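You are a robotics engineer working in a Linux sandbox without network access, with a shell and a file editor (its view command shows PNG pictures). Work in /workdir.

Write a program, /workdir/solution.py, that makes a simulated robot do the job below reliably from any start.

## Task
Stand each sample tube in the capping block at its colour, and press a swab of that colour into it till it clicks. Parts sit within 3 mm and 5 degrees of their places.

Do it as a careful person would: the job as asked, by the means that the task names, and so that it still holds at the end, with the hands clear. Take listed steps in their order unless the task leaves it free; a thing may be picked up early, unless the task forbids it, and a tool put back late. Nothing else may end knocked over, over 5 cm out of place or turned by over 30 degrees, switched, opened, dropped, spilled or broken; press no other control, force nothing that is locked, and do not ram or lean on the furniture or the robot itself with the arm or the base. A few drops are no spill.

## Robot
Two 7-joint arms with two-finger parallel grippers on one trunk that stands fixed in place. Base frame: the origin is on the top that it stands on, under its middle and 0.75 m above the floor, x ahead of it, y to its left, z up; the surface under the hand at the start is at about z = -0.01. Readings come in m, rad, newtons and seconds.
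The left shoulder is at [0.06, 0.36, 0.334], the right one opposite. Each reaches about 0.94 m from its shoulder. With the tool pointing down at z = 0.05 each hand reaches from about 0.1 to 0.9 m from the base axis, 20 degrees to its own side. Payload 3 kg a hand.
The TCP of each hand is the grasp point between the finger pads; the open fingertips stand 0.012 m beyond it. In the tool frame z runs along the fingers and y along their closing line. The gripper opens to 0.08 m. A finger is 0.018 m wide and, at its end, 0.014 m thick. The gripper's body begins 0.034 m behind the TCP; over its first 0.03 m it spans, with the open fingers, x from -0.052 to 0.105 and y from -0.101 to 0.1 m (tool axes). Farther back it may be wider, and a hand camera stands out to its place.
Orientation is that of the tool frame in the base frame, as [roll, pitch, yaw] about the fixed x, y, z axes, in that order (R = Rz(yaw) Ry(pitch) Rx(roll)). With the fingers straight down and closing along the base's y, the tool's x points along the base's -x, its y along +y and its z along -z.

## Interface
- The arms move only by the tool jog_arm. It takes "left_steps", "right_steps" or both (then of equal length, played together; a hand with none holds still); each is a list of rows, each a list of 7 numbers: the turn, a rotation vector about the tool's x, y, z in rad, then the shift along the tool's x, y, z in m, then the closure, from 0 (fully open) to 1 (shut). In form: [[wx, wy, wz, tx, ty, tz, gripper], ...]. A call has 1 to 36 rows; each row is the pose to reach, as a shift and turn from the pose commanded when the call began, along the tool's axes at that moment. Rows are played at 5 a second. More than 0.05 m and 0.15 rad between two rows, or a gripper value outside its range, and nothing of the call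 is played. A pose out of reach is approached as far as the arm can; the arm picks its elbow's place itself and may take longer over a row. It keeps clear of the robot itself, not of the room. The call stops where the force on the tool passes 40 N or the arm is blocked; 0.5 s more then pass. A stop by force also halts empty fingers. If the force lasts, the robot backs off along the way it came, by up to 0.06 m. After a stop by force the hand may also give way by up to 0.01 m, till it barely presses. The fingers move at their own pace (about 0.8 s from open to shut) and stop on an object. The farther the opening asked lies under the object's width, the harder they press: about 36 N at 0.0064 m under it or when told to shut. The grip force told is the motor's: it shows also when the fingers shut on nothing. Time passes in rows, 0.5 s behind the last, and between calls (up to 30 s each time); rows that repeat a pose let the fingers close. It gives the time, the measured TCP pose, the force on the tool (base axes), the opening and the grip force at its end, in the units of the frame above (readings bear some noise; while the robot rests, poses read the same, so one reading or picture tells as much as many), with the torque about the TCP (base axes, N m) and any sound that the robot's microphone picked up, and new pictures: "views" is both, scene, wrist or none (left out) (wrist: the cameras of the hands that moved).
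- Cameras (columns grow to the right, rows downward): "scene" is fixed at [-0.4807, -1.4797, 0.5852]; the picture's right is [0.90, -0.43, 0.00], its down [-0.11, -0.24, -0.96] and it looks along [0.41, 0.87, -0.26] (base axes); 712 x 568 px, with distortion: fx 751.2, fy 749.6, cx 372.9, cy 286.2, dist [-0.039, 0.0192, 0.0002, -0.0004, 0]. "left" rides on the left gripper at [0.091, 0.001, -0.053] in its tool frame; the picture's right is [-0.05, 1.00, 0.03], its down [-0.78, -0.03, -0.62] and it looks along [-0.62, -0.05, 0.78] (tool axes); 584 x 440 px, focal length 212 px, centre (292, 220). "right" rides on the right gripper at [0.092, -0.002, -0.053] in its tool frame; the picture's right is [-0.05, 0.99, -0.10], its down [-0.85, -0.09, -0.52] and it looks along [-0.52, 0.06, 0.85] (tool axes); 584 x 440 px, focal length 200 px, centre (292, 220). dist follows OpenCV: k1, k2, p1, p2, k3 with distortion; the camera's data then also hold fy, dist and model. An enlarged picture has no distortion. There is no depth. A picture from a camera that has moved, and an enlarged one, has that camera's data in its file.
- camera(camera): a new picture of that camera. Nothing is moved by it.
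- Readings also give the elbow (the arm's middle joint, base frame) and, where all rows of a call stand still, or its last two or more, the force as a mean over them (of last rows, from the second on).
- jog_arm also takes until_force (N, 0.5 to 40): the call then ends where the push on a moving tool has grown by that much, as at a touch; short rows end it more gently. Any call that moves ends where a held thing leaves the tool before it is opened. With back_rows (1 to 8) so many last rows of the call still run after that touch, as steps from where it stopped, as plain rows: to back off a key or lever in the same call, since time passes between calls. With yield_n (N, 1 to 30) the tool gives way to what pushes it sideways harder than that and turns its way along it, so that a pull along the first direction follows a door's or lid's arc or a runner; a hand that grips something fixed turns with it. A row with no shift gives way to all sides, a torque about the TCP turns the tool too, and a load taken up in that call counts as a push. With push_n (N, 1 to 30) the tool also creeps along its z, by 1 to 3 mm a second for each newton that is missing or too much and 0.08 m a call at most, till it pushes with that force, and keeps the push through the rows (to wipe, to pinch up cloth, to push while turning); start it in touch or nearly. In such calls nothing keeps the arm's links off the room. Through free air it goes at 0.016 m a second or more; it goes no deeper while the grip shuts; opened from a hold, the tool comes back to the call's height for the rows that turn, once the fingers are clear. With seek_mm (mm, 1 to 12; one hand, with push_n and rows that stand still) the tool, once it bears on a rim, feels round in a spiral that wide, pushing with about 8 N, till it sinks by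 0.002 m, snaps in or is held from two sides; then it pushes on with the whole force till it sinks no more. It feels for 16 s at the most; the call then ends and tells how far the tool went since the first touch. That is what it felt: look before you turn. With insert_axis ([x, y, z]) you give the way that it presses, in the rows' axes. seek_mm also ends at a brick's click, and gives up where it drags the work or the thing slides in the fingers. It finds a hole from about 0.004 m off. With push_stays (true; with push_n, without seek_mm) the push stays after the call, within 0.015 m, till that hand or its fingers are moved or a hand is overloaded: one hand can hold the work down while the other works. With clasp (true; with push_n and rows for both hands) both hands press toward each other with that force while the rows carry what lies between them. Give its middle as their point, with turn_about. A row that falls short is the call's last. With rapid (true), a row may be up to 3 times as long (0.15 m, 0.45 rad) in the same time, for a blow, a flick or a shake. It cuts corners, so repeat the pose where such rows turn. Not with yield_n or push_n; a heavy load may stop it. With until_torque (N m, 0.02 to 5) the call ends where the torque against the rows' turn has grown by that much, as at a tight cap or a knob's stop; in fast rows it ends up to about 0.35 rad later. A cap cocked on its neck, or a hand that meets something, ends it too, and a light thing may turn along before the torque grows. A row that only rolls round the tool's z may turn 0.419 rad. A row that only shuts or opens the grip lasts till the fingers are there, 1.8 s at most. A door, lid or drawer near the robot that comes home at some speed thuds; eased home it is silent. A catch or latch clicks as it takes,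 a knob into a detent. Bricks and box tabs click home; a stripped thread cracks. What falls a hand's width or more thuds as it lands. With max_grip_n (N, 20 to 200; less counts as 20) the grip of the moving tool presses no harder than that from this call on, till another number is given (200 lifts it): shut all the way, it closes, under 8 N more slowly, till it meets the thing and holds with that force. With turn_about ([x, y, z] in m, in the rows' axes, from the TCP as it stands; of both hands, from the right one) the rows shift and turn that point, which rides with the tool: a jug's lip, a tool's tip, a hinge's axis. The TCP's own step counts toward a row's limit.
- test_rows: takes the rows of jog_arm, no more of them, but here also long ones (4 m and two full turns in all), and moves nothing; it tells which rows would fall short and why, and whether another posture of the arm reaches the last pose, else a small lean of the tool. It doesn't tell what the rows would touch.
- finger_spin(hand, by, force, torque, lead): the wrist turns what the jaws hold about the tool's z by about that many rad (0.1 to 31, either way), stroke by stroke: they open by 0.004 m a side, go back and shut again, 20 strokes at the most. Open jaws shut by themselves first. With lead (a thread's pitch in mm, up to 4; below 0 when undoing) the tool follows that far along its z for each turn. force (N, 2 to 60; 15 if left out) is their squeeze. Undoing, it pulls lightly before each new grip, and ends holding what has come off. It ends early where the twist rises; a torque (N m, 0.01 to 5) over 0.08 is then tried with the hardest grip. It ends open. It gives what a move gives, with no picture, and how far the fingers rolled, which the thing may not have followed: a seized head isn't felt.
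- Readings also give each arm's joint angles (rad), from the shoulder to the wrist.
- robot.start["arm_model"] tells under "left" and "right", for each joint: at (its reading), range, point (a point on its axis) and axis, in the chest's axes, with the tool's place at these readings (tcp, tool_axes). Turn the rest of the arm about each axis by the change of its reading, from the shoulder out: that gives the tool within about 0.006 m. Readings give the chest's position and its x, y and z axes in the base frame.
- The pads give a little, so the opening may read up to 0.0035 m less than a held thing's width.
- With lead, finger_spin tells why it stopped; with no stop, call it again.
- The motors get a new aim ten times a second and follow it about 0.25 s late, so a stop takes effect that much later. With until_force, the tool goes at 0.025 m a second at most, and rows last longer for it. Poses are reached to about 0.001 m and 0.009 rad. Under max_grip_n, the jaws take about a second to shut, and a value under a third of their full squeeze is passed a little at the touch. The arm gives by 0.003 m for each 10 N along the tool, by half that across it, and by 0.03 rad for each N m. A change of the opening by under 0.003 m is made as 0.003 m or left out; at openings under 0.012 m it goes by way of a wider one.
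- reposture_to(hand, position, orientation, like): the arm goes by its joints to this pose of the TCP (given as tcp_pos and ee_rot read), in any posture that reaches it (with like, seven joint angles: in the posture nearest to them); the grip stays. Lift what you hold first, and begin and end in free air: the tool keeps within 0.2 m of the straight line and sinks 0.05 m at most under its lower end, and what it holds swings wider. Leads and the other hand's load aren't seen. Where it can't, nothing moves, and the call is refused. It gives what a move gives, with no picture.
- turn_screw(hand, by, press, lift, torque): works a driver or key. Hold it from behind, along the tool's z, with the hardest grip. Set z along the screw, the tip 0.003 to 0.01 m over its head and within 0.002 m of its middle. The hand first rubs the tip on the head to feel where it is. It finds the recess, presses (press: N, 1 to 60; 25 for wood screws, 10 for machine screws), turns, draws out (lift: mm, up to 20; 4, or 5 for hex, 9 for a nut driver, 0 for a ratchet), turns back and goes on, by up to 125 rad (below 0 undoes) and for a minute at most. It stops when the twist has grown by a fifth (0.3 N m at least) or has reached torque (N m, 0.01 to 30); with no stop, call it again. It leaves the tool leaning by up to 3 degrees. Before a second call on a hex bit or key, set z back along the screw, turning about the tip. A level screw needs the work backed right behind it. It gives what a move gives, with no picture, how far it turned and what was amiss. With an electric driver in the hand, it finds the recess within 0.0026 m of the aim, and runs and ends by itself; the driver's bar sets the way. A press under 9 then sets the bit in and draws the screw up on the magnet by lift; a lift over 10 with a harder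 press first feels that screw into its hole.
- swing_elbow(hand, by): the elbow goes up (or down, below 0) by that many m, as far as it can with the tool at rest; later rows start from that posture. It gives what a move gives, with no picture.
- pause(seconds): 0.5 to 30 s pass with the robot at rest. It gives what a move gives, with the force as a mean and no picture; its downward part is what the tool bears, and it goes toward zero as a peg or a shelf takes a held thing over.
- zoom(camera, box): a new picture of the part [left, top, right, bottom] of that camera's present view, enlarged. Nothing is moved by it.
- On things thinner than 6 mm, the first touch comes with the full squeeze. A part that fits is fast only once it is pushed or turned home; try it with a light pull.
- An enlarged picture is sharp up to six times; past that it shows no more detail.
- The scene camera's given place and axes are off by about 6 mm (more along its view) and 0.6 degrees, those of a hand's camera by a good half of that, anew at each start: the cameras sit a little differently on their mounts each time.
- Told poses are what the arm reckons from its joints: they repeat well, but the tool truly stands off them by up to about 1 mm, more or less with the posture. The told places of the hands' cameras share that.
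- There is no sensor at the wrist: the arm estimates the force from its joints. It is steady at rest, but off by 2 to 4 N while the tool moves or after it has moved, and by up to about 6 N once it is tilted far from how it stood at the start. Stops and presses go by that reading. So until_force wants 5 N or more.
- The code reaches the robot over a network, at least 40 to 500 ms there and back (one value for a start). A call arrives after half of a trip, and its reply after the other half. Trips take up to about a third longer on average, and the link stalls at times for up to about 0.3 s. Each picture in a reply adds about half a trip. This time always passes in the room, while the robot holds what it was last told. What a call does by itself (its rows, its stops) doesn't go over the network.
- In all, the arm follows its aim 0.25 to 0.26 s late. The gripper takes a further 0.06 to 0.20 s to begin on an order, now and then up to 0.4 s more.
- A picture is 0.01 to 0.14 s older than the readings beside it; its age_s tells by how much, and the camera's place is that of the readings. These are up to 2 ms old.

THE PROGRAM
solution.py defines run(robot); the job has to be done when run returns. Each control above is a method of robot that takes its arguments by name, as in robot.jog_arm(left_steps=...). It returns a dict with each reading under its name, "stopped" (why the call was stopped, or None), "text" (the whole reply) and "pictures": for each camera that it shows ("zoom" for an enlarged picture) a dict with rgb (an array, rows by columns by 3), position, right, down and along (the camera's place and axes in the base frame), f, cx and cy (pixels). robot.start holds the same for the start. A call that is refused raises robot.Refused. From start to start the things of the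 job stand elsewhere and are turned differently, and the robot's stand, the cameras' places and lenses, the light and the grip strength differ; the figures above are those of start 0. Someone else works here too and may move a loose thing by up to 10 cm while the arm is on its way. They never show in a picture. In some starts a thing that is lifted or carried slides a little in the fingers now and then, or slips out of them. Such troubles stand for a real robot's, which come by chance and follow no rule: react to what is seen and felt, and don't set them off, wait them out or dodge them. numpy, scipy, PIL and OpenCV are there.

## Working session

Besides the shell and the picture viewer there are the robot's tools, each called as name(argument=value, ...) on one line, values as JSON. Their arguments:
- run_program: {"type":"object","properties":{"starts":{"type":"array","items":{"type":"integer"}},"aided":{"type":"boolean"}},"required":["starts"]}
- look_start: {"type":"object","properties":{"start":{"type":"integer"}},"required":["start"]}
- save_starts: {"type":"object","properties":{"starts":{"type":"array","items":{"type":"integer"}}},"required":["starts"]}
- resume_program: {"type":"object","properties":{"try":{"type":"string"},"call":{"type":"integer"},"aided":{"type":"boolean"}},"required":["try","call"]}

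Start 0 reads:
clock: 0.0
left_tcp_pos: [0.55, 0.1048, 0.2592]
left_ee_rot: [-3.142, 0.0, 3.142]
left_force: [0.0, 0.0, 0.0]
left_ft_torque: [0.0, 0.0, 0.0]
left_grip_width: 0.08
left_finger_force: 0.1
left_joint angles: [0.757, 0.099, -0.283, 2.145, 0.035, 0.899, 0.456]
left_elbow: [0.1559, 0.3011, 0.6409]
right_tcp_pos: [0.4451, -0.3298, 0.3381]
right_ee_rot: [3.14, 0.0, -3.142]
right_force: [0.0, 0.0, 0.0]
right_ft_torque: [0.0, 0.0, 0.0]
right_grip_width: 0.08
right_finger_force: 0.0
right_joint angles: [-0.005, -0.504, 0.077, 2.557, 0.044, 1.089, 0.042]
right_elbow: [-0.0201, -0.3529, 0.6501]
chest position: [0.0001, 0.0001, 0.334]
chest axes: [[1.0, 0.0005, 0.0], [-0.0005, 1.0, 0.0], [0.0, 0.0, 1.0]]
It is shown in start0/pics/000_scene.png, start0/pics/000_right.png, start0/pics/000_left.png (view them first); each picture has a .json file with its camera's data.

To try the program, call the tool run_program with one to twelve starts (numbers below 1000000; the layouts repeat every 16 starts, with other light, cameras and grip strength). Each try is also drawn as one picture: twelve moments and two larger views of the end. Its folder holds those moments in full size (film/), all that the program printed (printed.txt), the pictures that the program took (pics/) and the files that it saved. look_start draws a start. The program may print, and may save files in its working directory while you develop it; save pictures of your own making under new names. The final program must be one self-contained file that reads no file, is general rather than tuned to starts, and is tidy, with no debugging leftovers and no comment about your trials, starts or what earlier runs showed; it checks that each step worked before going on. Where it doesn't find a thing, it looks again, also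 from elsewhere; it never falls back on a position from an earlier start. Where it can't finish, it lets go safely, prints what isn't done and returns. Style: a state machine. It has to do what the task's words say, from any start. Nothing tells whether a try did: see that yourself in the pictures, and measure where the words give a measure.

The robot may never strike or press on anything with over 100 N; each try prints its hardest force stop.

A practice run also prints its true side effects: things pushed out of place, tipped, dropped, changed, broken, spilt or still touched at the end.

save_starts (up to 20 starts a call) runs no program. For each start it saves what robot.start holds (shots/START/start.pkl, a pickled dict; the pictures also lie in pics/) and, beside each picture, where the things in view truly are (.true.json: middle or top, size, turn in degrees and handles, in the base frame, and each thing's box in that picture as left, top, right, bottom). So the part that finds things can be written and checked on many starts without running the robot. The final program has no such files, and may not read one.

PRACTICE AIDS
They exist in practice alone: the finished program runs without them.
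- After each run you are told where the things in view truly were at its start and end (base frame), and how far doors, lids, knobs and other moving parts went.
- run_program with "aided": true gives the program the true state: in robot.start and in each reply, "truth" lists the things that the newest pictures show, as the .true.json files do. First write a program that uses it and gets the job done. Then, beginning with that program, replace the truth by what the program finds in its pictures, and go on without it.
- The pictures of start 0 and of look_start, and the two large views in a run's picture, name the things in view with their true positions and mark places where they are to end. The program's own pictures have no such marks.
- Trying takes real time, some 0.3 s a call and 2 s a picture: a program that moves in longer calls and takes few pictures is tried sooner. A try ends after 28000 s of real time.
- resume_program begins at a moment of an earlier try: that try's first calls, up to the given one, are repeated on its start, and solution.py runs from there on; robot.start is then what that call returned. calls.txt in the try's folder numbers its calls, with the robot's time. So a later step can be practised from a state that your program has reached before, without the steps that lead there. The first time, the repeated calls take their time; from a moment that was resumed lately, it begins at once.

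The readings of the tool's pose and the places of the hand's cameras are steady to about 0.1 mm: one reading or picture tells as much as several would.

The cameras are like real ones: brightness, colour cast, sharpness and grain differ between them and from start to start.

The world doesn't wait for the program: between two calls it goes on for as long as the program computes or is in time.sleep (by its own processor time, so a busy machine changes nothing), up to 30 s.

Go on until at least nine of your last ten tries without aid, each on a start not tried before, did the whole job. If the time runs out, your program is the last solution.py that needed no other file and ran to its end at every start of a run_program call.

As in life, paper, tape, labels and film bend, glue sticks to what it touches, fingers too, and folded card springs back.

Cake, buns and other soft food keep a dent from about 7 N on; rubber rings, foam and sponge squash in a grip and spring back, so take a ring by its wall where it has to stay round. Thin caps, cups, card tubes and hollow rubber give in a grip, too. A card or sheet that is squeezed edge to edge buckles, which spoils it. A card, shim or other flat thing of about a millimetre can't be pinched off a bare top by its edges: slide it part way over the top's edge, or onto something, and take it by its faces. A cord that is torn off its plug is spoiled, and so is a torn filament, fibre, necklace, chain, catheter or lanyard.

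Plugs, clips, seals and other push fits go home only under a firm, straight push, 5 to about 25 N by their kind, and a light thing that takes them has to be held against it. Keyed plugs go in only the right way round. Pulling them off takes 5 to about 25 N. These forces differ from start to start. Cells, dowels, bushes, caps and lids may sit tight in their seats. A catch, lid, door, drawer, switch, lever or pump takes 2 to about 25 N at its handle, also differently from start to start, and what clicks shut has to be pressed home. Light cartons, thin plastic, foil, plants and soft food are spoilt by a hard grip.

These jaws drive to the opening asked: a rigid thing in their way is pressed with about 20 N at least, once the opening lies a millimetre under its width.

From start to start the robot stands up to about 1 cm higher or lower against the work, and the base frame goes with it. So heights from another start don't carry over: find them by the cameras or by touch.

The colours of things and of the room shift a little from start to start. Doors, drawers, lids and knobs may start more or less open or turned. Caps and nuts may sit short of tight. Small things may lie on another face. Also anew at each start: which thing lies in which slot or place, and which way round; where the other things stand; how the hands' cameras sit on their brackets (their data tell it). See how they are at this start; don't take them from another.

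```bash
cd /workdir; ls -laR . | head -50; cat start0/pics/*.json; nproc; python3 -V; python3 -c "import cv2, scipy, numpy; print(cv2.__version__, scipy.__version__, numpy.__version__)"
```

```text
.:
total 16
drwxr-xr-x  4 agent agent 4096 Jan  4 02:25 .
drwxr-xr-x 22 root  root  4096 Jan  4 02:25 ..
drwxr-xr-x  2 agent agent 4096 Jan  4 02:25 pics
drwxr-xr-x  3 agent agent 4096 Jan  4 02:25 start0

./pics:
total 8
drwxr-xr-x 2 agent agent 4096 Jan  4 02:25 .
drwxr-xr-x 4 agent agent 4096 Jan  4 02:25 ..

./start0:
total 12
drwxr-xr-x 3 agent agent 4096 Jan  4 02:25 .
drwxr-xr-x 4 agent agent 4096 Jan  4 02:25 ..
drwxr-xr-x 2 agent agent 4096 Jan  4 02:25 pics

./start0/pics:
total 1184
drwxr-xr-x 2 agent agent   4096 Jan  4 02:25 .
drwxr-xr-x 3 agent agent   4096 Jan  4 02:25 ..
-rw-r--r-- 1 agent agent    199 Jan  1  1970 000_left.json
-rw-r--r-- 1 agent agent 337439 Jan  1  1970 000_left.png
-rw-r--r-- 1 agent agent    196 Jan  1  1970 000_right.json
-rw-r--r-- 1 agent agent 354919 Jan  1  1970 000_right.png
-rw-r--r-- 1 agent agent    277 Jan  1  1970 000_scene.json
-rw-r--r-- 1 agent agent 494867 Jan  1  1970 000_scene.png
{"position": [0.4593, 0.1052, 0.3123], "right": [0.0534, 0.9982, -0.0284], "down": [0.7831, -0.0242, 0.6214], "along": [0.6196, -0.0554, -0.783], "f": 211.7, "cx": 292.0, "cy": 220.0, "age_s": 0.024}{"position": [0.3532, -0.3325, 0.3899], "right": [0.047, 0.9939, 0.0993], "down": [0.8497, -0.0921, 0.5193], "along": [0.5252, 0.06, -0.8489], "f": 199.5, "cx": 292.0, "cy": 220.0, "age_s": 0.031}{"position": [-0.4807, -1.4797, 0.5852], "right": [0.9028, -0.4302, 0.0], "down": [-0.1139, -0.239, -0.9643], "along": [0.4148, 0.8705, -0.2647], "f": 751.2, "cx": 372.9, "cy": 286.2, "fy": 749.6, "dist": [-0.039, 0.0192, 0.0002, -0.0004, 0], "model": "radial",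 "age_s": 0.082}2
Python 3.13.15
4.12.0 1.16.1 2.3.5
```

View /workdir/start0/pics/000_scene.png

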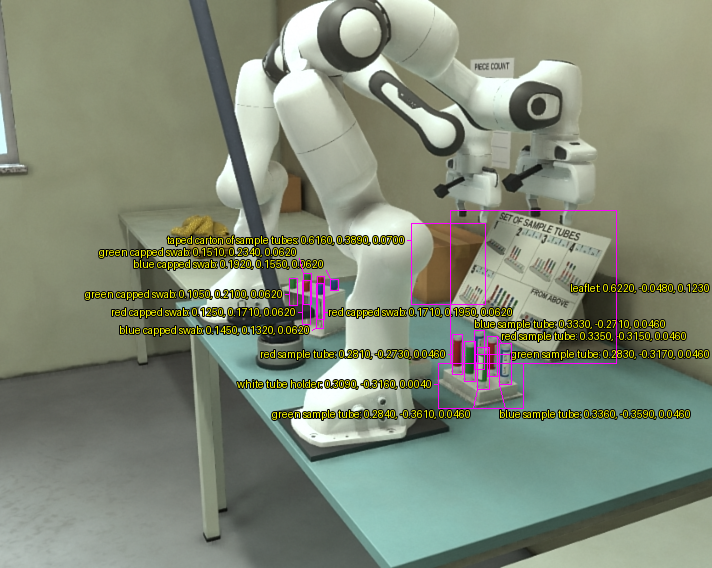

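View /workdir/start0/pics/000_right.png

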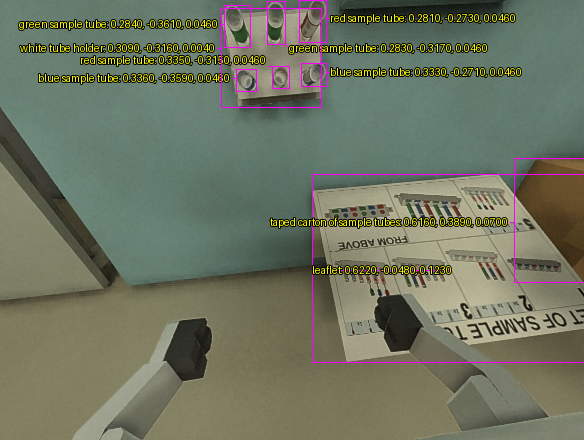

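View /workdir/start0/pics/000_left.png

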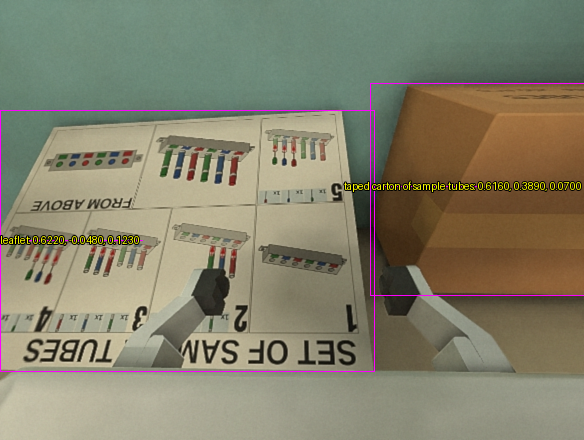

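save_starts(starts=[0,1,2,3,4,5,6,7,8,9,10,11,12,13,14,15])

```text
shots/0: start.pkl, pics/000_scene.true.json, pics/000_right.true.json, pics/000_left.true.json
shots/1: start.pkl, pics/000_scene.true.json, pics/000_right.true.json, pics/000_left.true.json
shots/2: start.pkl, pics/000_scene.true.json, pics/000_right.true.json, pics/000_left.true.json
shots/3: start.pkl, pics/000_scene.true.json, pics/000_right.true.json, pics/000_left.true.json
shots/4: start.pkl, pics/000_scene.true.json, pics/000_right.true.json, pics/000_left.true.json
shots/5: start.pkl, pics/000_scene.true.json, pics/000_right.true.json, pics/000_left.true.json
shots/6: start.pkl, pics/000_scene.true.json, pics/000_right.true.json, pics/000_left.true.json
shots/7: start.pkl, pics/000_scene.true.json, pics/000_right.true.json, pics/000_left.true.json
shots/8: start.pkl, pics/000_scene.true.json, pics/000_right.true.json, pics/000_left.true.json
shots/9: start.pkl, pics/000_scene.true.json, pics/000_right.true.json, pics/000_left.true.json
shots/10: start.pkl, pics/000_scene.true.json, pics/000_right.true.json, pics/000_left.true.json
shots/11: start.pkl, pics/000_scene.true.json, pics/000_right.true.json, pics/000_left.true.json
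shots/12: start.pkl, pics/000_scene.true.json, pics/000_right.true.json, pics/000_left.true.json
shots/13: start.pkl, pics/000_scene.true.json, pics/000_right.true.json, pics/000_left.true.json
shots/14: start.pkl, pics/000_scene.true.json, pics/000_right.true.json, pics/000_left.true.json
shots/15: start.pkl, pics/000_scene.true.json, pics/000_right.true.json, pics/000_left.true.json
```

look_start(start=1)

```text
clock: 0.0
left_tcp_pos: [0.3473, 0.4494, 0.3496]
left_ee_rot: [-3.142, 0.0, 3.14]
left_force: [0.0, 0.0, 0.0]
left_ft_torque: [0.0, 0.0, 0.0]
left_grip_width: 0.08
left_finger_force: 0.1
left_joint angles: [-0.278, -0.826, -0.021, 2.742, -0.016, 1.225, -0.288]
left_elbow: [-0.11, 0.313, 0.6091]
right_tcp_pos: [0.557, 0.0558, 0.2812]
right_ee_rot: [-3.141, 0.0, -3.141]
right_force: [0.0, 0.0, 0.0]
right_ft_torque: [0.0, 0.0, 0.0]
right_grip_width: 0.08
right_finger_force: 0.1
right_joint angles: [0.634, 0.346, 0.072, 1.735, -0.028, 1.061, 0.714]
right_elbow: [0.2049, -0.2461, 0.6029]
chest position: [-0.0, 0.0001, 0.3341]
chest axes: [[1.0, -0.0002, 0.0], [0.0002, 1.0, 0.0], [0.0, 0.0, 1.0]]
pictures: runs/002_start1/pics/000_scene.png, runs/002_start1/pics/000_right.png, runs/002_start1/pics/000_left.png
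```

```bash
cd /workdir; cat shots/0/pics/000_scene.true.json; echo; cat shots/1/pics/000_scene.true.json; echo; python3 -c "
import pickle
s=pickle.load(open('shots/0/start.pkl','rb'))
for k,v in s.items():
    if k!='pictures': print(k,v)
print({k:(v if k!='rgb' else v.shape) for k,v in s['pictures']['scene'].items()})
"
```

```text
{"time_s": 0.0, "things": [{"name": "red sample tube", "centre": [0.335, -0.315, 0.046], "size": [0.018, 0.018, 0.1], "yaw": 54.0, "tilt": 0, "foot_top_z": [-0.004, 0.096], "box": [487, 336, 497, 376]}, {"name": "blue sample tube", "centre": [0.333, -0.271, 0.046], "size": [0.018, 0.018, 0.1], "yaw": 4.0, "tilt": 0, "foot_top_z": [-0.004, 0.096], "box": [474, 330, 484, 369]}, {"name": "green sample tube", "centre": [0.283, -0.317, 0.046], "size": [0.018, 0.018, 0.1], "yaw": -173.0, "tilt": 0, "foot_top_z": [-0.004, 0.096], "box": [464, 341, 475, 381]}, {"name": "red sample tube", "centre": [0.281, -0.273, 0.046], "size": [0.018, 0.018, 0.1], "yaw": 66.0, "tilt": 0, "foot_top_z": [-0.004, 0.096], "box": [452, 334, 462, 374]}, {"name": "blue sample tube", "centre": [0.336, -0.359, 0.046], "size": [0.018, 0.018, 0.1], "yaw": -13.0, "tilt": 0, "foot_top_z": [-0.004, 0.096], "box": [499, 343, 511, 384]}, {"name": "green sample tube", "centre": [0.284, -0.361, 0.046], "size": [0.018, 0.018, 0.1], "yaw": -88.0, "tilt": 0, "foot_top_z": [-0.004, 0.096], "box": [477, 347, 489, 389]}, {"name": "red capped swab", "centre": [0.125, 0.171, 0.062], "size": [0.018, 0.018, 0.11], "yaw": -128.0, "tilt": 0, "foot_top_z": [0.007, 0.117], "box": [302, 280, 310, 324]}, {"name": "blue capped swab", "centre": [0.192, 0.155, 0.062], "size": [0.018, 0.018, 0.11], "yaw": -128.0, "tilt": 0, "foot_top_z": [0.007, 0.117], "box": [330, 279, 338, 290]}, {"name": "green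 capped swab", "centre": [0.105, 0.21, 0.062], "size": [0.018, 0.018, 0.11], "yaw": 116.0, "tilt": 0, "foot_top_z": [0.007, 0.117], "box": [289, 278, 297, 305]}, {"name": "red capped swab", "centre": [0.171, 0.195, 0.062], "size": [0.018, 0.018, 0.11], "yaw": -152.0, "tilt": 0, "foot_top_z": [0.007, 0.117], "box": [317, 276, 324, 319]}, {"name": "blue capped swab", "centre": [0.145, 0.132, 0.062], "size": [0.018, 0.018, 0.11], "yaw": 82.0, "tilt": 0, "foot_top_z": [0.007, 0.117], "box": [316, 283, 323, 328]}, {"name": "green capped swab", "centre": [0.151, 0.234, 0.062], "size": [0.018, 0.018, 0.11], "yaw": 57.0, "tilt": 0, "foot_top_z": [0.007, 0.117], "box": [303, 273, 311, 304]}, {"name": "leaflet", "centre": [0.622, -0.048, 0.123], "size": [0.42, 0.193, 0.265], "yaw": -90.0, "tilt": 0, "foot_top_z": [-0.01, 0.255], "box": [450, 210, 616, 363]}, {"name": "taped carton of sample tubes", "centre": [0.616, 0.389, 0.07], "size": [0.3, 0.22, 0.16], "yaw": -92.0, "tilt": 0, "foot_top_z": [-0.01, 0.15], "box": [411, 223, 485, 304]}, {"name": "white tube holder", "centre": [0.309, -0.316, 0.004], "size": [0.14, 0.11, 0.028], "yaw": -88.0, "tilt": 0, "foot_top_z": [-0.01, 0.018], "box": [438, 363, 523, 408]}]}
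{"time_s": 0.0, "things": [{"name": "red sample tube", "centre": [0.159, -0.126, 0.051], "size": [0.018, 0.018, 0.1], "yaw": -12.0, "tilt": 0, "foot_top_z": [0.001, 0.101], "box": [437, 318, 452, 336]}, {"name": "blue sample tube", "centre": [0.135, -0.163, 0.051], "size": [0.018, 0.018, 0.1], "yaw": -88.0, "tilt": 0, "foot_top_z": [0.001, 0.101], "box": [448, 338, 465, 356]}, {"name": "green sample tube", "centre": [0.092, -0.135, 0.051], "size": [0.018, 0.018, 0.1], "yaw": -153.0, "tilt": 0, "foot_top_z": [0.001, 0.101], "box": [426, 352, 440, 369]}, {"name": "red sample tube", "centre": [0.111, -0.2, 0.051], "size": [0.018, 0.018, 0.1], "yaw": 88.0, "tilt": 0, "foot_top_z": [0.001, 0.101], "box": [460, 358, 478, 375]}, {"name": "blue sample tube", "centre": [0.068, -0.172, 0.051], "size": [0.018, 0.018, 0.1], "yaw": -55.0, "tilt": 0, "foot_top_z": [0.001, 0.101], "box": [438, 373, 453, 388]}, {"name": "green sample tube", "centre": [0.116, -0.098, 0.051], "size": [0.018, 0.018, 0.1], "yaw": 155.0, "tilt": 0, "foot_top_z": [0.001, 0.101], "box": [414, 332, 428, 349]}, {"name": "red capped swab", "centre": [0.279, 0.404, 0.067], "size": [0.018, 0.018, 0.11], "yaw": 93.0, "tilt": 0, "foot_top_z": [0.012, 0.122], "box": [223, 143, 234, 157]}, {"name": "blue capped swab", "centre": [0.229, 0.358, 0.067], "size": [0.018, 0.018, 0.11], "yaw": 174.0, "tilt": 0, "foot_top_z": [0.012, 0.122], "box": [231, 174, 245, 200]}, {"name": "green capped swab", "centre": [0.227, 0.402, 0.067], "size": [0.018, 0.018, 0.11], "yaw": 103.0, "tilt": 0, "foot_top_z": [0.012, 0.122], "box": [211, 165, 226, 191]}, {"name": "red capped swab", "centre": [0.283, 0.316, 0.067], "size": [0.018, 0.018, 0.11], "yaw": -93.0, "tilt": 0, "foot_top_z": [0.012, 0.122], "box": [263, 160, 274, 174]}, {"name":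 "blue capped swab", "centre": [0.281, 0.36, 0.067], "size": [0.018, 0.018, 0.11], "yaw": 163.0, "tilt": 0, "foot_top_z": [0.012, 0.122], "box": [243, 152, 254, 165]}, {"name": "green capped swab", "centre": [0.231, 0.314, 0.067], "size": [0.018, 0.018, 0.11], "yaw": 104.0, "tilt": 0, "foot_top_z": [0.012, 0.122], "box": [252, 183, 264, 209]}, {"name": "leaflet", "centre": [0.555, 0.153, 0.127], "size": [0.42, 0.193, 0.265], "yaw": -85.0, "tilt": 0, "foot_top_z": [-0.005, 0.26], "box": [294, -2, 529, 188]}, {"name": "white swab holder", "centre": [0.255, 0.359, 0.046], "size": [0.14, 0.11, 0.102], "yaw": 93.0, "tilt": 0, "foot_top_z": [-0.005, 0.097], "box": [204, 143, 292, 227]}, {"name": "taped carton of sample tubes", "centre": [0.568, 0.612, 0.075], "size": [0.3, 0.22, 0.16], "yaw": -88.0, "tilt": 0, "foot_top_z": [-0.005, 0.155], "box": [137, -2, 301, 95]}]}
stopped None
text clock: 0.0
left_tcp_pos: [0.55, 0.1048, 0.2592]
left_ee_rot: [-3.142, 0.0, 3.142]
left_force: [0.0, 0.0, 0.0]
left_ft_torque: [0.0, 0.0, 0.0]
left_grip_width: 0.08
left_finger_force: 0.1
left_joint angles: [0.757, 0.099, -0.283, 2.145, 0.035, 0.899, 0.456]
left_elbow: [0.1559, 0.3011, 0.6409]
right_tcp_pos: [0.4451, -0.3298, 0.3381]
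right_ee_rot: [3.14, 0.0, -3.142]
right_force: [0.0, 0.0, 0.0]
right_ft_torque: [0.0, 0.0, 0.0]
right_grip_width: 0.08
right_finger_force: 0.0
right_joint angles: [-0.005, -0.504, 0.077, 2.557, 0.044, 1.089, 0.042]
right_elbow: [-0.0201, -0.3529, 0.6501]
chest position: [0.0001, 0.0001, 0.334]
chest axes: [[1.0, 0.0005, 0.0], [-0.0005, 1.0, 0.0], [0.0, 0.0, 1.0]]
clock 0.0
left_tcp_pos [0.55, 0.1048, 0.2592]
left_ee_rot [-3.142, 0.0, 3.142]
left_force [0.0, 0.0, 0.0]
left_ft_torque [0.0, 0.0, 0.0]
left_grip_width 0.08
left_finger_force 0.1
left_joint angles [0.757, 0.099, -0.283, 2.145, 0.035, 0.899, 0.456]
left_elbow [0.1559, 0.3011, 0.6409]
right_tcp_pos [0.4451, -0.3298, 0.3381]
right_ee_rot [3.14, 0.0, -3.142]
right_force [0.0, 0.0, 0.0]
right_ft_torque [0.0, 0.0, 0.0]
right_grip_width 0.08
right_finger_force 0.0
right_joint angles [-0.005, -0.504, 0.077, 2.557, 0.044, 1.089, 0.042]
right_elbow [-0.0201, -0.3529, 0.6501]
chest position [0.0001, 0.0001, 0.334]
chest axes [[1.0, 0.0005, 0.0], [-0.0005, 1.0, 0.0], [0.0, 0.0, 1.0]]
arm_model {'left': {'at': [0.75782, 0.10036, -0.28205, 2.14571, 0.03543, 0.89884, 0.45518], 'range': [[-2.86234, 2.86234], [-1.72788, 1.72788], [-2.86234, 2.86234], [0.10472, 3.03687], [-2.86234, 2.86234], [-0.57596, 3.12414], [-3.64774, 2.07694]], 'point': [[0.06, 0.36, 0.0], [0.06, 0.36, 0.0], [0.083, 0.3382, 0.3144], [0.156, 0.3007, 0.3065], [0.4709, 0.1434, 0.1323], [0.4709, 0.1434, 0.1323], [0.5501, 0.1047, 0.0254]], 'axis': [[0.0, 0.0, -1.0], [0.6874, 0.7263, 0.0], [-0.0727, 0.0688, -0.995], [0.459, 0.888, 0.0279], [-0.7035, 0.3441, 0.6218], [0.4395, 0.8983, 0.0001], [-0.0008, 0.0003, 1.0]], 'slides': [False, False, False, False, False, False, False], 'tcp': [0.5502, 0.1047, -0.0746], 'tool_axes': [[-1.0, -0.0003, -0.0008], [-0.0003, 1.0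, -0.0003], [0.0008, -0.0003, -1.0]]}, 'right': {'at': [-0.00559, -0.50423, 0.07662, 2.55708, 0.04328, 1.08839, 0.04189], 'range': [[-2.86234, 2.86234], [-1.72788, 1.72788], [-2.86234, 2.86234], [0.10472, 3.03687], [-2.86234, 2.86234], [-0.57596, 3.12414], [-3.64774, 2.07694]], 'point': [[0.06, -0.36, 0.0], [0.06, -0.36, 0.0], [-0.0927, -0.3592, 0.2767], [-0.0206, -0.3532, 0.3165], [0.3573, -0.3339, 0.2111], [0.3573, -0.3339, 0.2111], [0.4451, -0.3301, 0.1041]], 'axis': [[0.0, 0.0, 1.0], [0.0055, 1.0, 0.0], [-0.4831, 0.0027, 0.8756], [-0.0615, 0.9974, -0.037], [0.8848, 0.0373, -0.4644], [-0.0414, 0.9991, 0.0014], [-0.0006, 0.0014, -1.0]], 'slides': [False, False, False, False, False, False, False], 'tcp': [0.4451, -0.3299, 0.0041], 'tool_axes': [[-1.0, 0.0004, 0.0006], [0.0004, 1.0, 0.0014], [-0.0006, 0.0014, -1.0]]}}
{'position': array([-0.4807, -1.4797,  0.5852]), 'right': array([ 0.9028, -0.4302,  0.    ]), 'down': array([-0.1139, -0.239 , -0.9643]), 'along': array([ 0.4148,  0.8705, -0.2647]), 'f': 751.2, 'cx': 372.9, 'cy': 286.2, 'fy': 749.6, 'dist': array([-0.039 ,  0.0192,  0.0002, -0.0004,  0.    ]), 'model': 'radial', 'age_s': 0.082, 'rgb': (568, 712, 3)}
```

View /workdir/runs/002_start1/pics/000_scene.png

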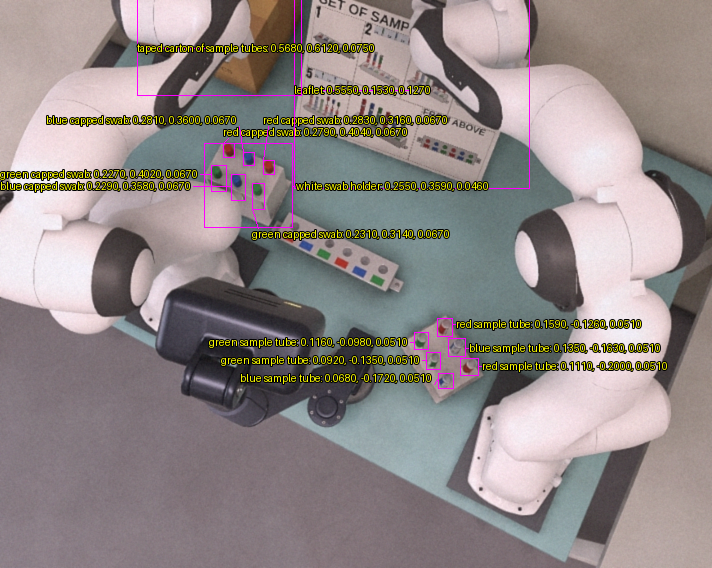

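View /workdir/runs/002_start1/pics/000_left.png

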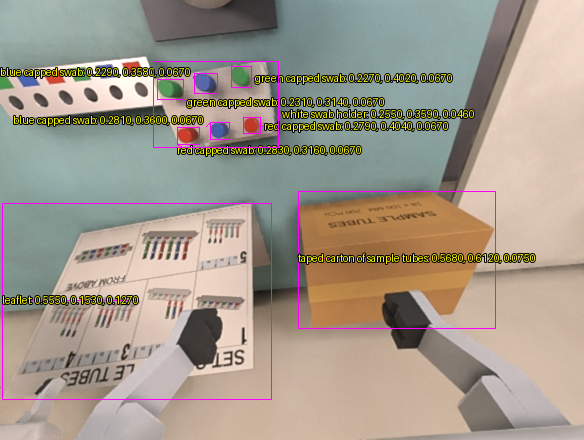

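View /workdir/runs/002_start1/pics/000_right.png

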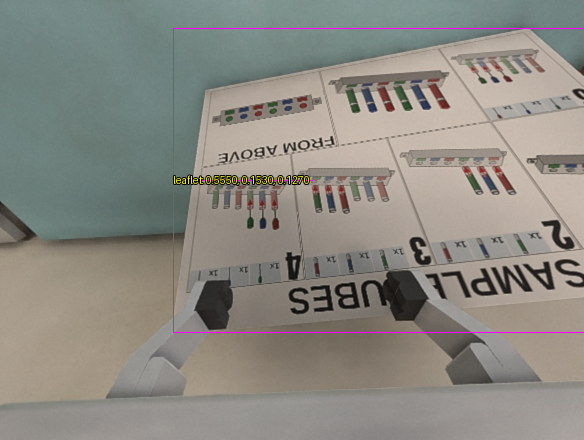

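```bash
cd /workdir; cat > sheet.py <<'E'
import pickle, numpy as np, cv2, json
for cam in ['scene','left','right']:
  for part in range(2):
    ims=[]
    for i in range(part*8,part*8+8):
        s=pickle.load(open(f'shots/{i}/start.pkl','rb'))
        im=cv2.resize(s['pictures'][cam]['rgb'][...,::-1],(500,390),interpolation=cv2.INTER_AREA).copy()
        cv2.putText(im,str(i),(5,25),0,0.9,(0,255,255),2)
        ims.append(im)
    cv2.imwrite(f'pics/sheet_{cam}{part}.png',np.vstack([np.hstack(ims[k*4:k*4+4]) for k in range(2)]))
for i in range(16):
    s=pickle.load(open(f'shots/{i}/start.pkl','rb'))
    th={}
    for cam in ['scene','left','right']:
        for t in json.load(open(f'shots/{i}/pics/000_{cam}.true.json'))['things']:
            th[(t['name'],tuple(t['centre']))]=t
    print(i,'L',s['left_tcp_pos'],'R',s['right_tcp_pos'],'scene',s['pictures']['scene']['position'], [ (s['pictures'][c]['f'],s['pictures'][c]['rgb'].shape[:2],s['pictures'][c].get('dist')) for c in ['left','right']])
    for (n,c),t in th.items():
        if 'sample tube' == n[-11:] or 'capped' in n: continue
        print('    ',n,c,t['size'],t['yaw'],t['foot_top_z'])
    print('    ',sum('sample tube'==n[-11:] for n,c in th),sum('capped' in n for n,c in th), sorted(set(n.split()[0] for n,c in th if 'capped' in n or 'sample tube'==n[-11:])))
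E
python3 sheet.py
```

```text
0 L [0.55, 0.1048, 0.2592] R [0.4451, -0.3298, 0.3381] scene [-0.4807 -1.4797  0.5852] [(211.7, (440, 584), None), (199.5, (440, 584), None)]
     leaflet (0.622, -0.048, 0.123) [0.42, 0.193, 0.265] -90.0 [-0.01, 0.255]
     taped carton of sample tubes (0.616, 0.389, 0.07) [0.3, 0.22, 0.16] -92.0 [-0.01, 0.15]
     white tube holder (0.309, -0.316, 0.004) [0.14, 0.11, 0.028] -88.0 [-0.01, 0.018]
     6 6 ['blue', 'green', 'red']
1 L [0.3473, 0.4494, 0.3496] R [0.557, 0.0558, 0.2812] scene [-0.1717 -0.107   1.4039] [(192.4, (440, 584), None), (195.0, (440, 584), None)]
     leaflet (0.555, 0.153, 0.127) [0.42, 0.193, 0.265] -85.0 [-0.005, 0.26]
     white swab holder (0.255, 0.359, 0.046) [0.14, 0.11, 0.102] 93.0 [-0.005, 0.097]
     taped carton of sample tubes (0.568, 0.612, 0.075) [0.3, 0.22, 0.16] -88.0 [-0.005, 0.155]
     6 6 ['blue', 'green', 'red']
2 L [0.4533, 0.4958, 0.3359] R [0.557, 0.054, 0.2782] scene [0.1401 0.5743 1.3443] [(198.5, (440, 584), None), (213.5, (440, 584), None)]
     leaflet (0.557, 0.075, 0.123) [0.42, 0.193, 0.265] -135.0 [-0.01, 0.256]
     white tube holder (0.385, 0.45, 0.004) [0.14, 0.11, 0.028] -133.0 [-0.01, 0.018]
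     6 6 ['blue', 'green', 'red']
3 L [0.5783, 0.2456, 0.3528] R [0.4729, -0.2187, 0.2879] scene [ 0.0424 -0.0068  1.0654] [(188.2, (440, 584), None), (211.0, (440, 584), None)]
     leaflet (0.568, -0.102, 0.132) [0.42, 0.193, 0.265] -88.0 [-0.001, 0.265]
     white tube holder (0.296, -0.242, 0.013) [0.14, 0.11, 0.028] 87.0 [-0.001, 0.027]
     taped carton of sample tubes (0.508, 0.448, 0.079) [0.3, 0.22, 0.16] -73.0 [-0.001, 0.159]
     6 6 ['blue', 'green', 'red']
4 L [0.5186, 0.2213, 0.2744] R [0.516, -0.1514, 0.3185] scene [-0.0293  0.07    0.9857] [(181.8, (440, 584), None), (224.9, (440, 584), None)]
     leaflet (0.541, -0.091, 0.125) [0.42, 0.193, 0.265] -96.0 [-0.008, 0.258]
     white swab holder (0.316, 0.22, 0.043) [0.14, 0.11, 0.102] 125.0 [-0.008, 0.094]
     taped carton of sample tubes (0.599, 0.477, 0.072) [0.3, 0.22, 0.16] -91.0 [-0.008, 0.152]
     white tube holder (0.21, -0.217, 0.006) [0.14, 0.11, 0.028] 77.0 [-0.008, 0.02]
     6 6 ['blue', 'green', 'red']
5 L [0.3426, 0.4453, 0.347] R [0.613, 0.0858, 0.2667] scene [0.601  0.7039 0.7305] [(197.5, (440, 584), None), (216.2, (440, 584), None)]
     leaflet (0.57, -0.003, 0.128) [0.42, 0.193, 0.265] -140.0 [-0.005, 0.26]
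     white tube holder (0.492, 0.313, 0.009) [0.14, 0.11, 0.028] -171.0 [-0.005, 0.023]
     taped carton of sample tubes (0.859, 0.291, 0.075) [0.3, 0.22, 0.16] -132.0 [-0.005, 0.155]
     white swab holder (0.255, 0.014, 0.046) [0.14, 0.11, 0.102] -146.0 [-0.005, 0.097]
     6 6 ['blue', 'green', 'red']
6 L [0.5221, 0.2238, 0.3373] R [0.5408, -0.2757, 0.3291] scene [ 0.0013 -0.0747  1.0422] [(195.8, (440, 584), None), (214.0, (440, 584), None)]
     leaflet (0.567, -0.067, 0.132) [0.42, 0.193, 0.265] -81.0 [-0.001, 0.264]
     taped carton of sample tubes (0.549, 0.441, 0.079) [0.3, 0.22, 0.16] -94.0 [-0.001, 0.159]
     white tube holder (0.3, -0.268, 0.013) [0.14, 0.11, 0.028] -81.0 [-0.001, 0.027]
     6 6 ['blue', 'green', 'red']
7 L [0.6177, 0.2192, 0.2939] R [0.5862, -0.2764, 0.3511] scene [-0.097   0.003   0.8856] [(180.6, (440, 584), None), (224.7, (440, 584), None)]
     leaflet (0.553, 0.022, 0.127) [0.42, 0.193, 0.265] -97.0 [-0.006, 0.26]
     taped carton of sample tubes (0.634, 0.443, 0.074) [0.3, 0.22, 0.16] -97.0 [-0.006, 0.154]
     white tube holder (0.286, 0.265, 0.008) [0.14, 0.11, 0.028] -87.0 [-0.006, 0.022]
     white swab holder (0.269, -0.292, 0.045) [0.14, 0.11, 0.102] -100.0 [-0.006, 0.096]
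     6 6 ['blue', 'green', 'red']
8 L [0.4572, 0.5253, 0.3268] R [0.5258, -0.0166, 0.2719] scene [-0.0496 -0.0995  1.1108] [(183.9, (440, 584), None), (193.9, (440, 584), None)]
     leaflet (0.57, -0.059, 0.131) [0.42, 0.193, 0.265] -93.0 [-0.001, 0.264]
     taped carton of sample tubes (0.646, 0.531, 0.079) [0.3, 0.22, 0.16] -98.0 [-0.001, 0.159]
     white tube holder (0.24, 0.36, 0.013) [0.14, 0.11, 0.028] -76.0 [-0.001, 0.027]
     6 6 ['blue', 'green', 'red']
9 L [0.4332, 0.3546, 0.3487] R [0.5338, -0.0724, 0.3291] scene [0.4306 0.8138 0.6276] [(191.1, (440, 584), None), (199.7, (440, 584), None)]
     leaflet (0.573, 0.001, 0.125) [0.42, 0.193, 0.265] -140.0 [-0.008, 0.257]
     white swab holder (0.44, 0.167, 0.043) [0.14, 0.11, 0.102] -110.0 [-0.008, 0.094]
     6 6 ['blue', 'green', 'red']
10 L [0.4392, 0.4766, 0.3657] R [0.4846, 0.0227, 0.299] scene [0.1931 0.3581 0.9455] [(187.3, (440, 584), None), (222.5, (440, 584), None)]
     leaflet (0.58, 0.042, 0.124) [0.42, 0.193, 0.265] -131.0 [-0.008, 0.257]
     white swab holder (0.301, 0.022, 0.043) [0.14, 0.11, 0.102] -131.0 [-0.008, 0.094]
     white tube holder (0.455, 0.371, 0.006) [0.14, 0.11, 0.028] -141.0 [-0.008, 0.02]
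     6 6 ['blue', 'green', 'red']
11 L [0.4838, -0.0287, 0.3178] R [0.2976, -0.4582, 0.3244] scene [ 0.0688 -0.0419  1.0463] [(183.3, (440, 584), None), (180.8, (440, 584), None)]
     leaflet (0.581, -0.084, 0.132) [0.42, 0.193, 0.265] -85.0 [-0.001, 0.265]
     white swab holder (0.431, -0.471, 0.05) [0.14, 0.11, 0.102] -87.0 [-0.001, 0.101]
     taped carton of sample tubes (0.631, 0.303, 0.079) [0.3, 0.22, 0.16] -89.0 [-0.001, 0.159]
     6 6 ['blue', 'green', 'red']
12 L [0.4567, 0.2892, 0.3284] R [0.5343, -0.1009, 0.3095] scene [-0.1789 -0.0802  1.3657] [(195.1, (440, 584), None), (178.2, (440, 584), None)]
     leaflet (0.588, 0.017, 0.123) [0.42, 0.193, 0.265] -101.0 [-0.009, 0.256]
     white tube holder (0.331, 0.296, 0.005) [0.14, 0.11, 0.028] -75.0 [-0.009, 0.019]
     taped carton of sample tubes (0.592, 0.53, 0.071) [0.3, 0.22, 0.16] -83.0 [-0.009, 0.151]
     6 6 ['blue', 'green', 'red']
13 L [0.4443, 0.5159, 0.2822] R [0.5267, 0.0866, 0.284] scene [-0.1263  0.0655  1.3753] [(224.4, (440, 584), None), (184.4, (440, 584), None)]
     leaflet (0.574, 0.218, 0.127) [0.42, 0.193, 0.265] -92.0 [-0.006, 0.259]
     white tube holder (0.352, 0.435, 0.008) [0.14, 0.11, 0.028] -80.0 [-0.006, 0.022]
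     taped carton of sample tubes (0.637, 0.67, 0.074) [0.3, 0.22, 0.16] -92.0 [-0.006, 0.154]
     6 6 ['blue', 'green', 'red']
14 L [0.5555, 0.3522, 0.2817] R [0.564, -0.1361, 0.29] scene [0.0215 0.2059 1.0567] [(216.9, (440, 584), None), (180.3, (440, 584), None)]
     leaflet (0.603, -0.013, 0.124) [0.42, 0.193, 0.265] -93.0 [-0.009, 0.256]
     taped carton of sample tubes (0.612, 0.506, 0.071) [0.3, 0.22, 0.16] -88.0 [-0.009, 0.151]
     white tube holder (0.347, 0.281, 0.005) [0.14, 0.11, 0.028] -86.0 [-0.009, 0.019]
     6 6 ['blue', 'green', 'red']
15 L [0.6253, 0.0451, 0.2934] R [0.4718, -0.4782, 0.3108] scene [0.0042 0.1103 1.0666] [(208.4, (440, 584), None), (224.6, (440, 584), None)]
     leaflet (0.545, -0.031, 0.125) [0.42, 0.193, 0.265] -99.0 [-0.008, 0.258]
     white tube holder (0.354, -0.371, 0.006) [0.14, 0.11, 0.028] -102.0 [-0.008, 0.02]
     taped carton of sample tubes (0.588, 0.374, 0.072) [0.3, 0.22, 0.16] -91.0 [-0.008, 0.152]
     6 6 ['blue', 'green', 'red']
```

View /workdir/pics/sheet_scene0.png

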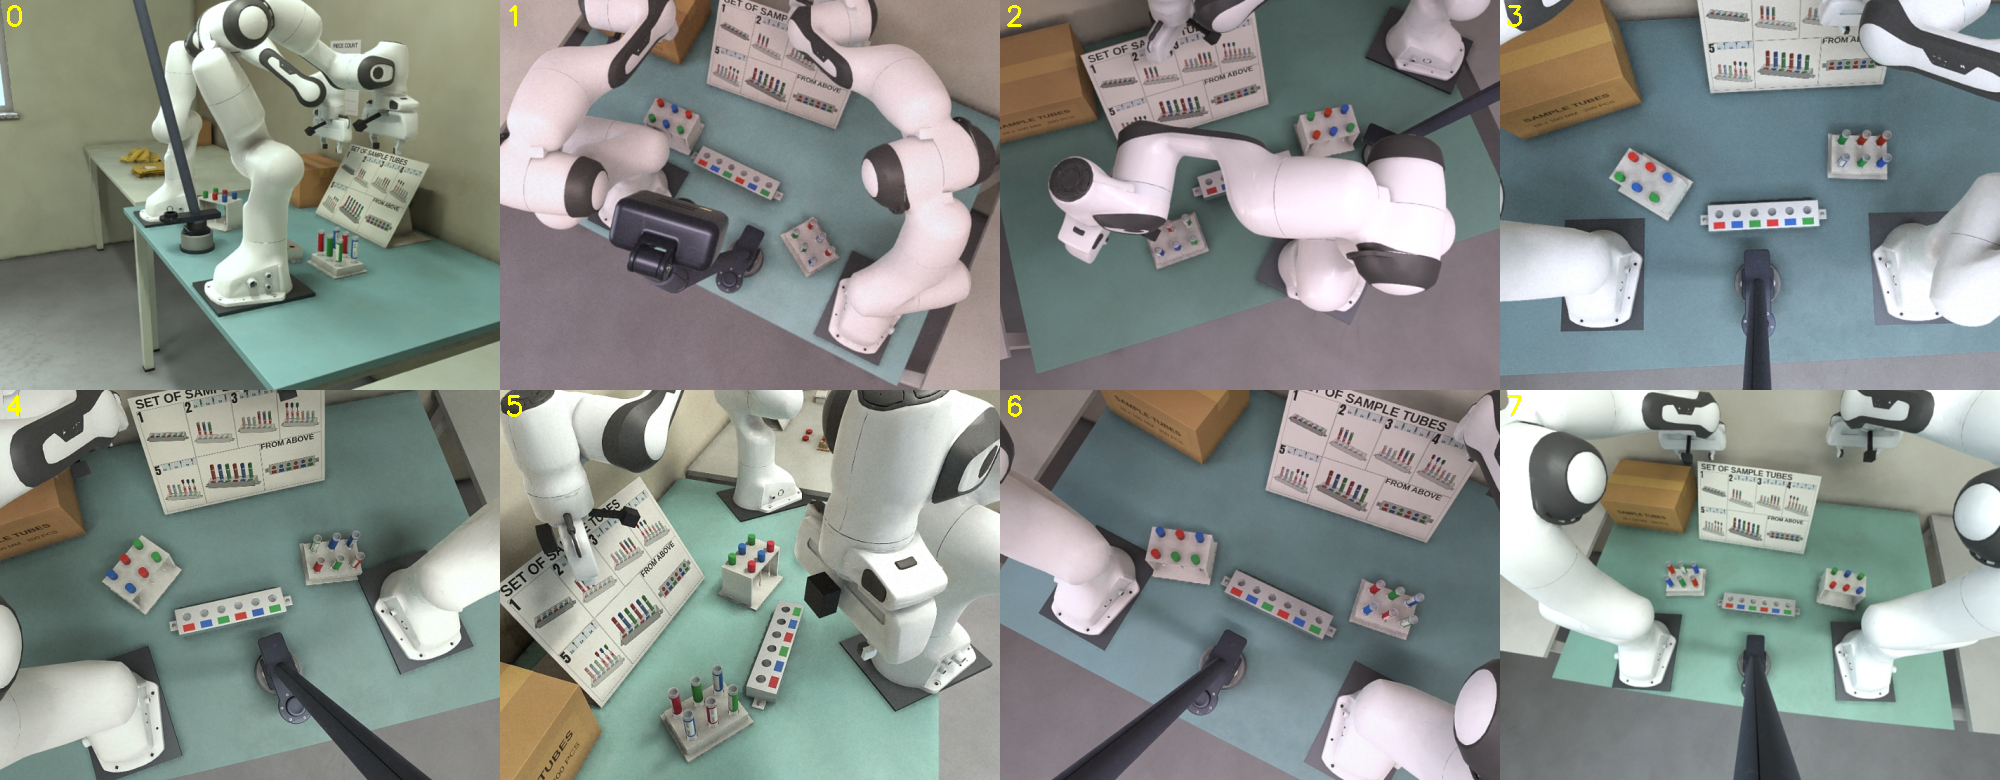

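View /workdir/pics/sheet_scene1.png

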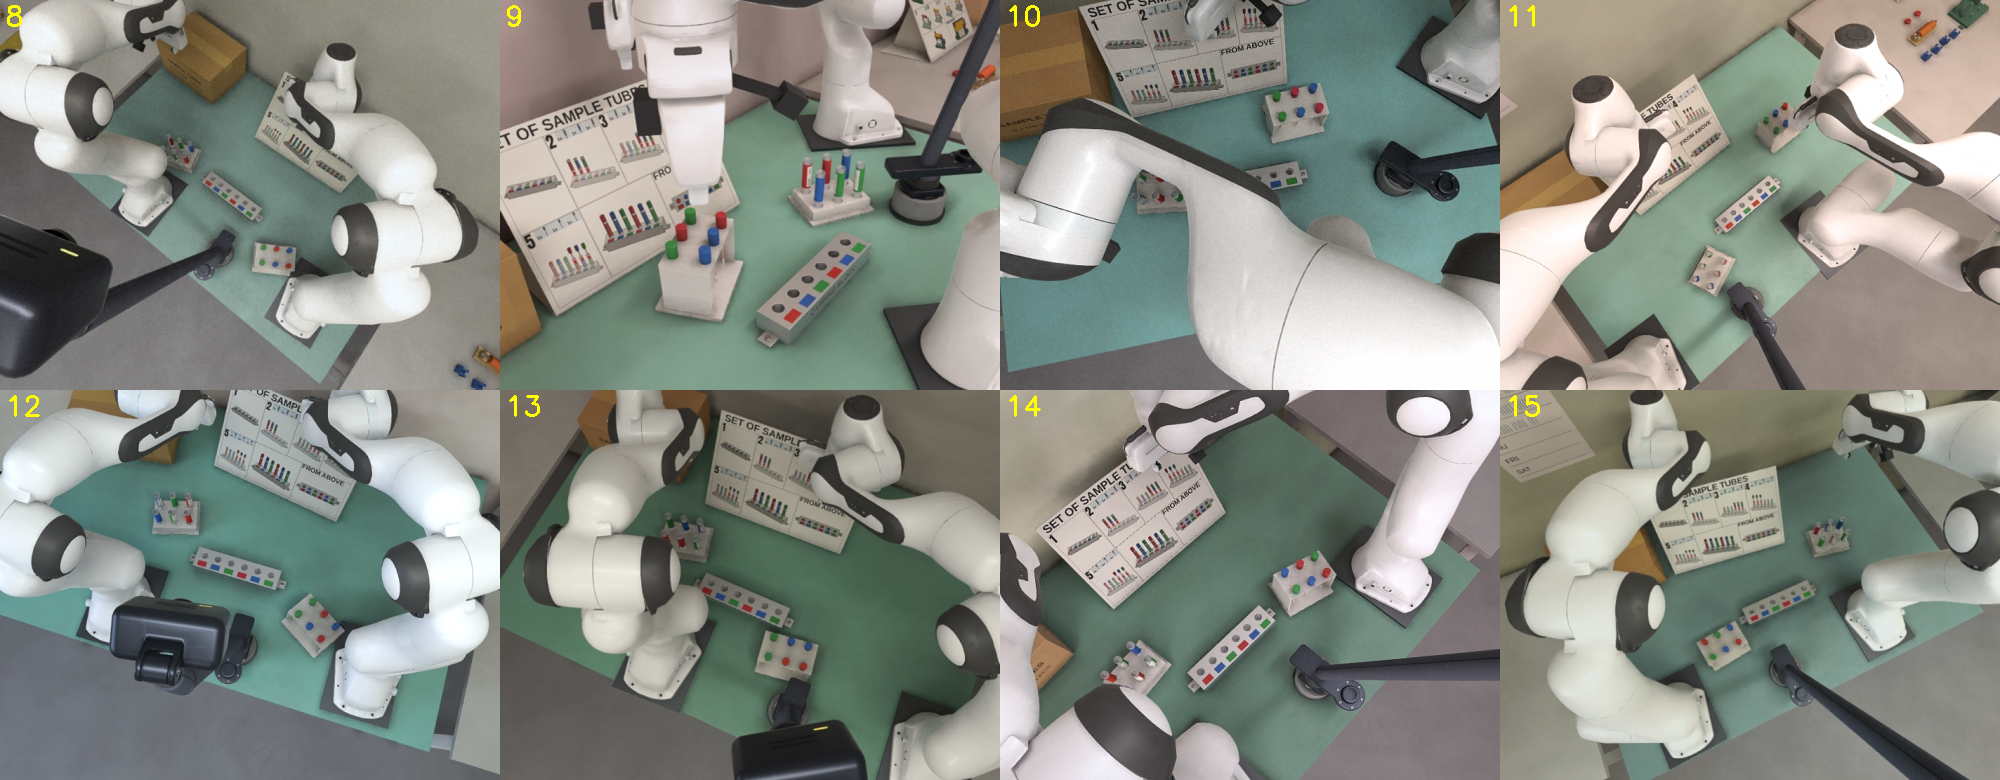

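```bash
cd /workdir; cat > solution.py <<'E'
import numpy as np, cv2, pickle
def run(robot):
    print(robot.start.get('truth'))
    for i,b in enumerate([[0,100,340,470],[340,320,560,520],[400,200,560,340],[200,290,380,480]]):
        r=robot.zoom(camera='scene',box=b)
        print(r['text'], {k:(v if k!='rgb' else v.shape) for k,v in r['pictures']['zoom'].items()})
        print(r.get('truth'))
    r=robot.zoom(camera='left',box=[200,0,400,150])
    print(r['text'], {k:(v if k!='rgb' else v.shape) for k,v in r['pictures']['zoom'].items()})
    r=robot.camera(camera='left')
    print(r['text'], r.keys())
    print(dir(robot))
E
python3 - <<'E'
import json,numpy as np
for i in range(16):
    th={}
    for cam in ['scene','left','right']:
        for t in json.load(open(f'/workdir/shots/{i}/pics/000_{cam}.true.json'))['things']:
            th[(t['name'],tuple(t['centre']))]=t
    out=[]
    for key in ['sample tube','capped swab']:
        P=np.array([c for n,c in th if n.endswith(key)])
        m=P.mean(0); u,s,vt=np.linalg.svd(P[:,:2]-m[:2]); a=np.degrees(np.arctan2(vt[0,1],vt[0,0]))%180
        out.append((np.round(m,3).tolist(),round(a),np.round(np.abs((P[:,:2]-m[:2])@vt.T).max(0),4).tolist()))
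    print(i,out)
E
```

```text
0 [([0.309, -0.316, 0.046], 92, [0.0443, 0.0264]), ([0.148, 0.183, 0.062], 118, [0.0449, 0.0263])]
1 [([0.113, -0.149, 0.051], 57, [0.0442, 0.0257]), ([0.255, 0.359, 0.067], 93, [0.0444, 0.0264])]
2 [([0.385, 0.45, 0.046], 45, [0.045, 0.0267]), ([0.163, 0.018, 0.062], 39, [0.0441, 0.026])]
3 [([0.296, -0.242, 0.055], 87, [0.0441, 0.0264]), ([0.233, 0.236, 0.071], 58, [0.044, 0.0263])]
4 [([0.21, -0.217, 0.048], 77, [0.0443, 0.0263]), ([0.316, 0.22, 0.064], 125, [0.0444, 0.0265])]
5 [([0.492, 0.313, 0.051], 9, [0.0442, 0.0264]), ([0.255, 0.014, 0.067], 35, [0.0445, 0.0268])]
6 [([0.301, -0.268, 0.055], 99, [0.0444, 0.026]), ([0.184, 0.208, 0.071], 110, [0.0442, 0.0261])]
7 [([0.286, 0.264, 0.05], 93, [0.0441, 0.0264]), ([0.269, -0.292, 0.066], 81, [0.0448, 0.0265])]
8 [([0.24, 0.36, 0.055], 103, [0.0438, 0.0265]), ([0.09, -0.175, 0.071], 117, [0.0447, 0.0266])]
9 [([0.168, -0.04, 0.048], 15, [0.0447, 0.0265]), ([0.441, 0.167, 0.064], 70, [0.0444, 0.0262])]
10 [([0.454, 0.371, 0.048], 38, [0.0443, 0.0264]), ([0.301, 0.022, 0.064], 49, [0.0447, 0.0263])]
11 [([0.158, 0.03, 0.055], 116, [0.0444, 0.0263]), ([0.431, -0.471, 0.071], 94, [0.0444, 0.0265])]
12 [([0.331, 0.296, 0.047], 104, [0.0445, 0.0268]), ([0.113, -0.183, 0.063], 57, [0.0444, 0.0262])]
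13 [([0.352, 0.435, 0.05], 101, [0.0443, 0.0261]), ([0.128, 0.053, 0.066], 94, [0.0447, 0.0266])]
14 [([0.347, 0.281, 0.047], 94, [0.0443, 0.0263]), ([0.18, -0.172, 0.063], 71, [0.0443, 0.0261])]
15 [([0.354, -0.371, 0.048], 78, [0.0442, 0.0263]), ([0.163, 0.143, 0.064], 94, [0.0443, 0.0263])]
```

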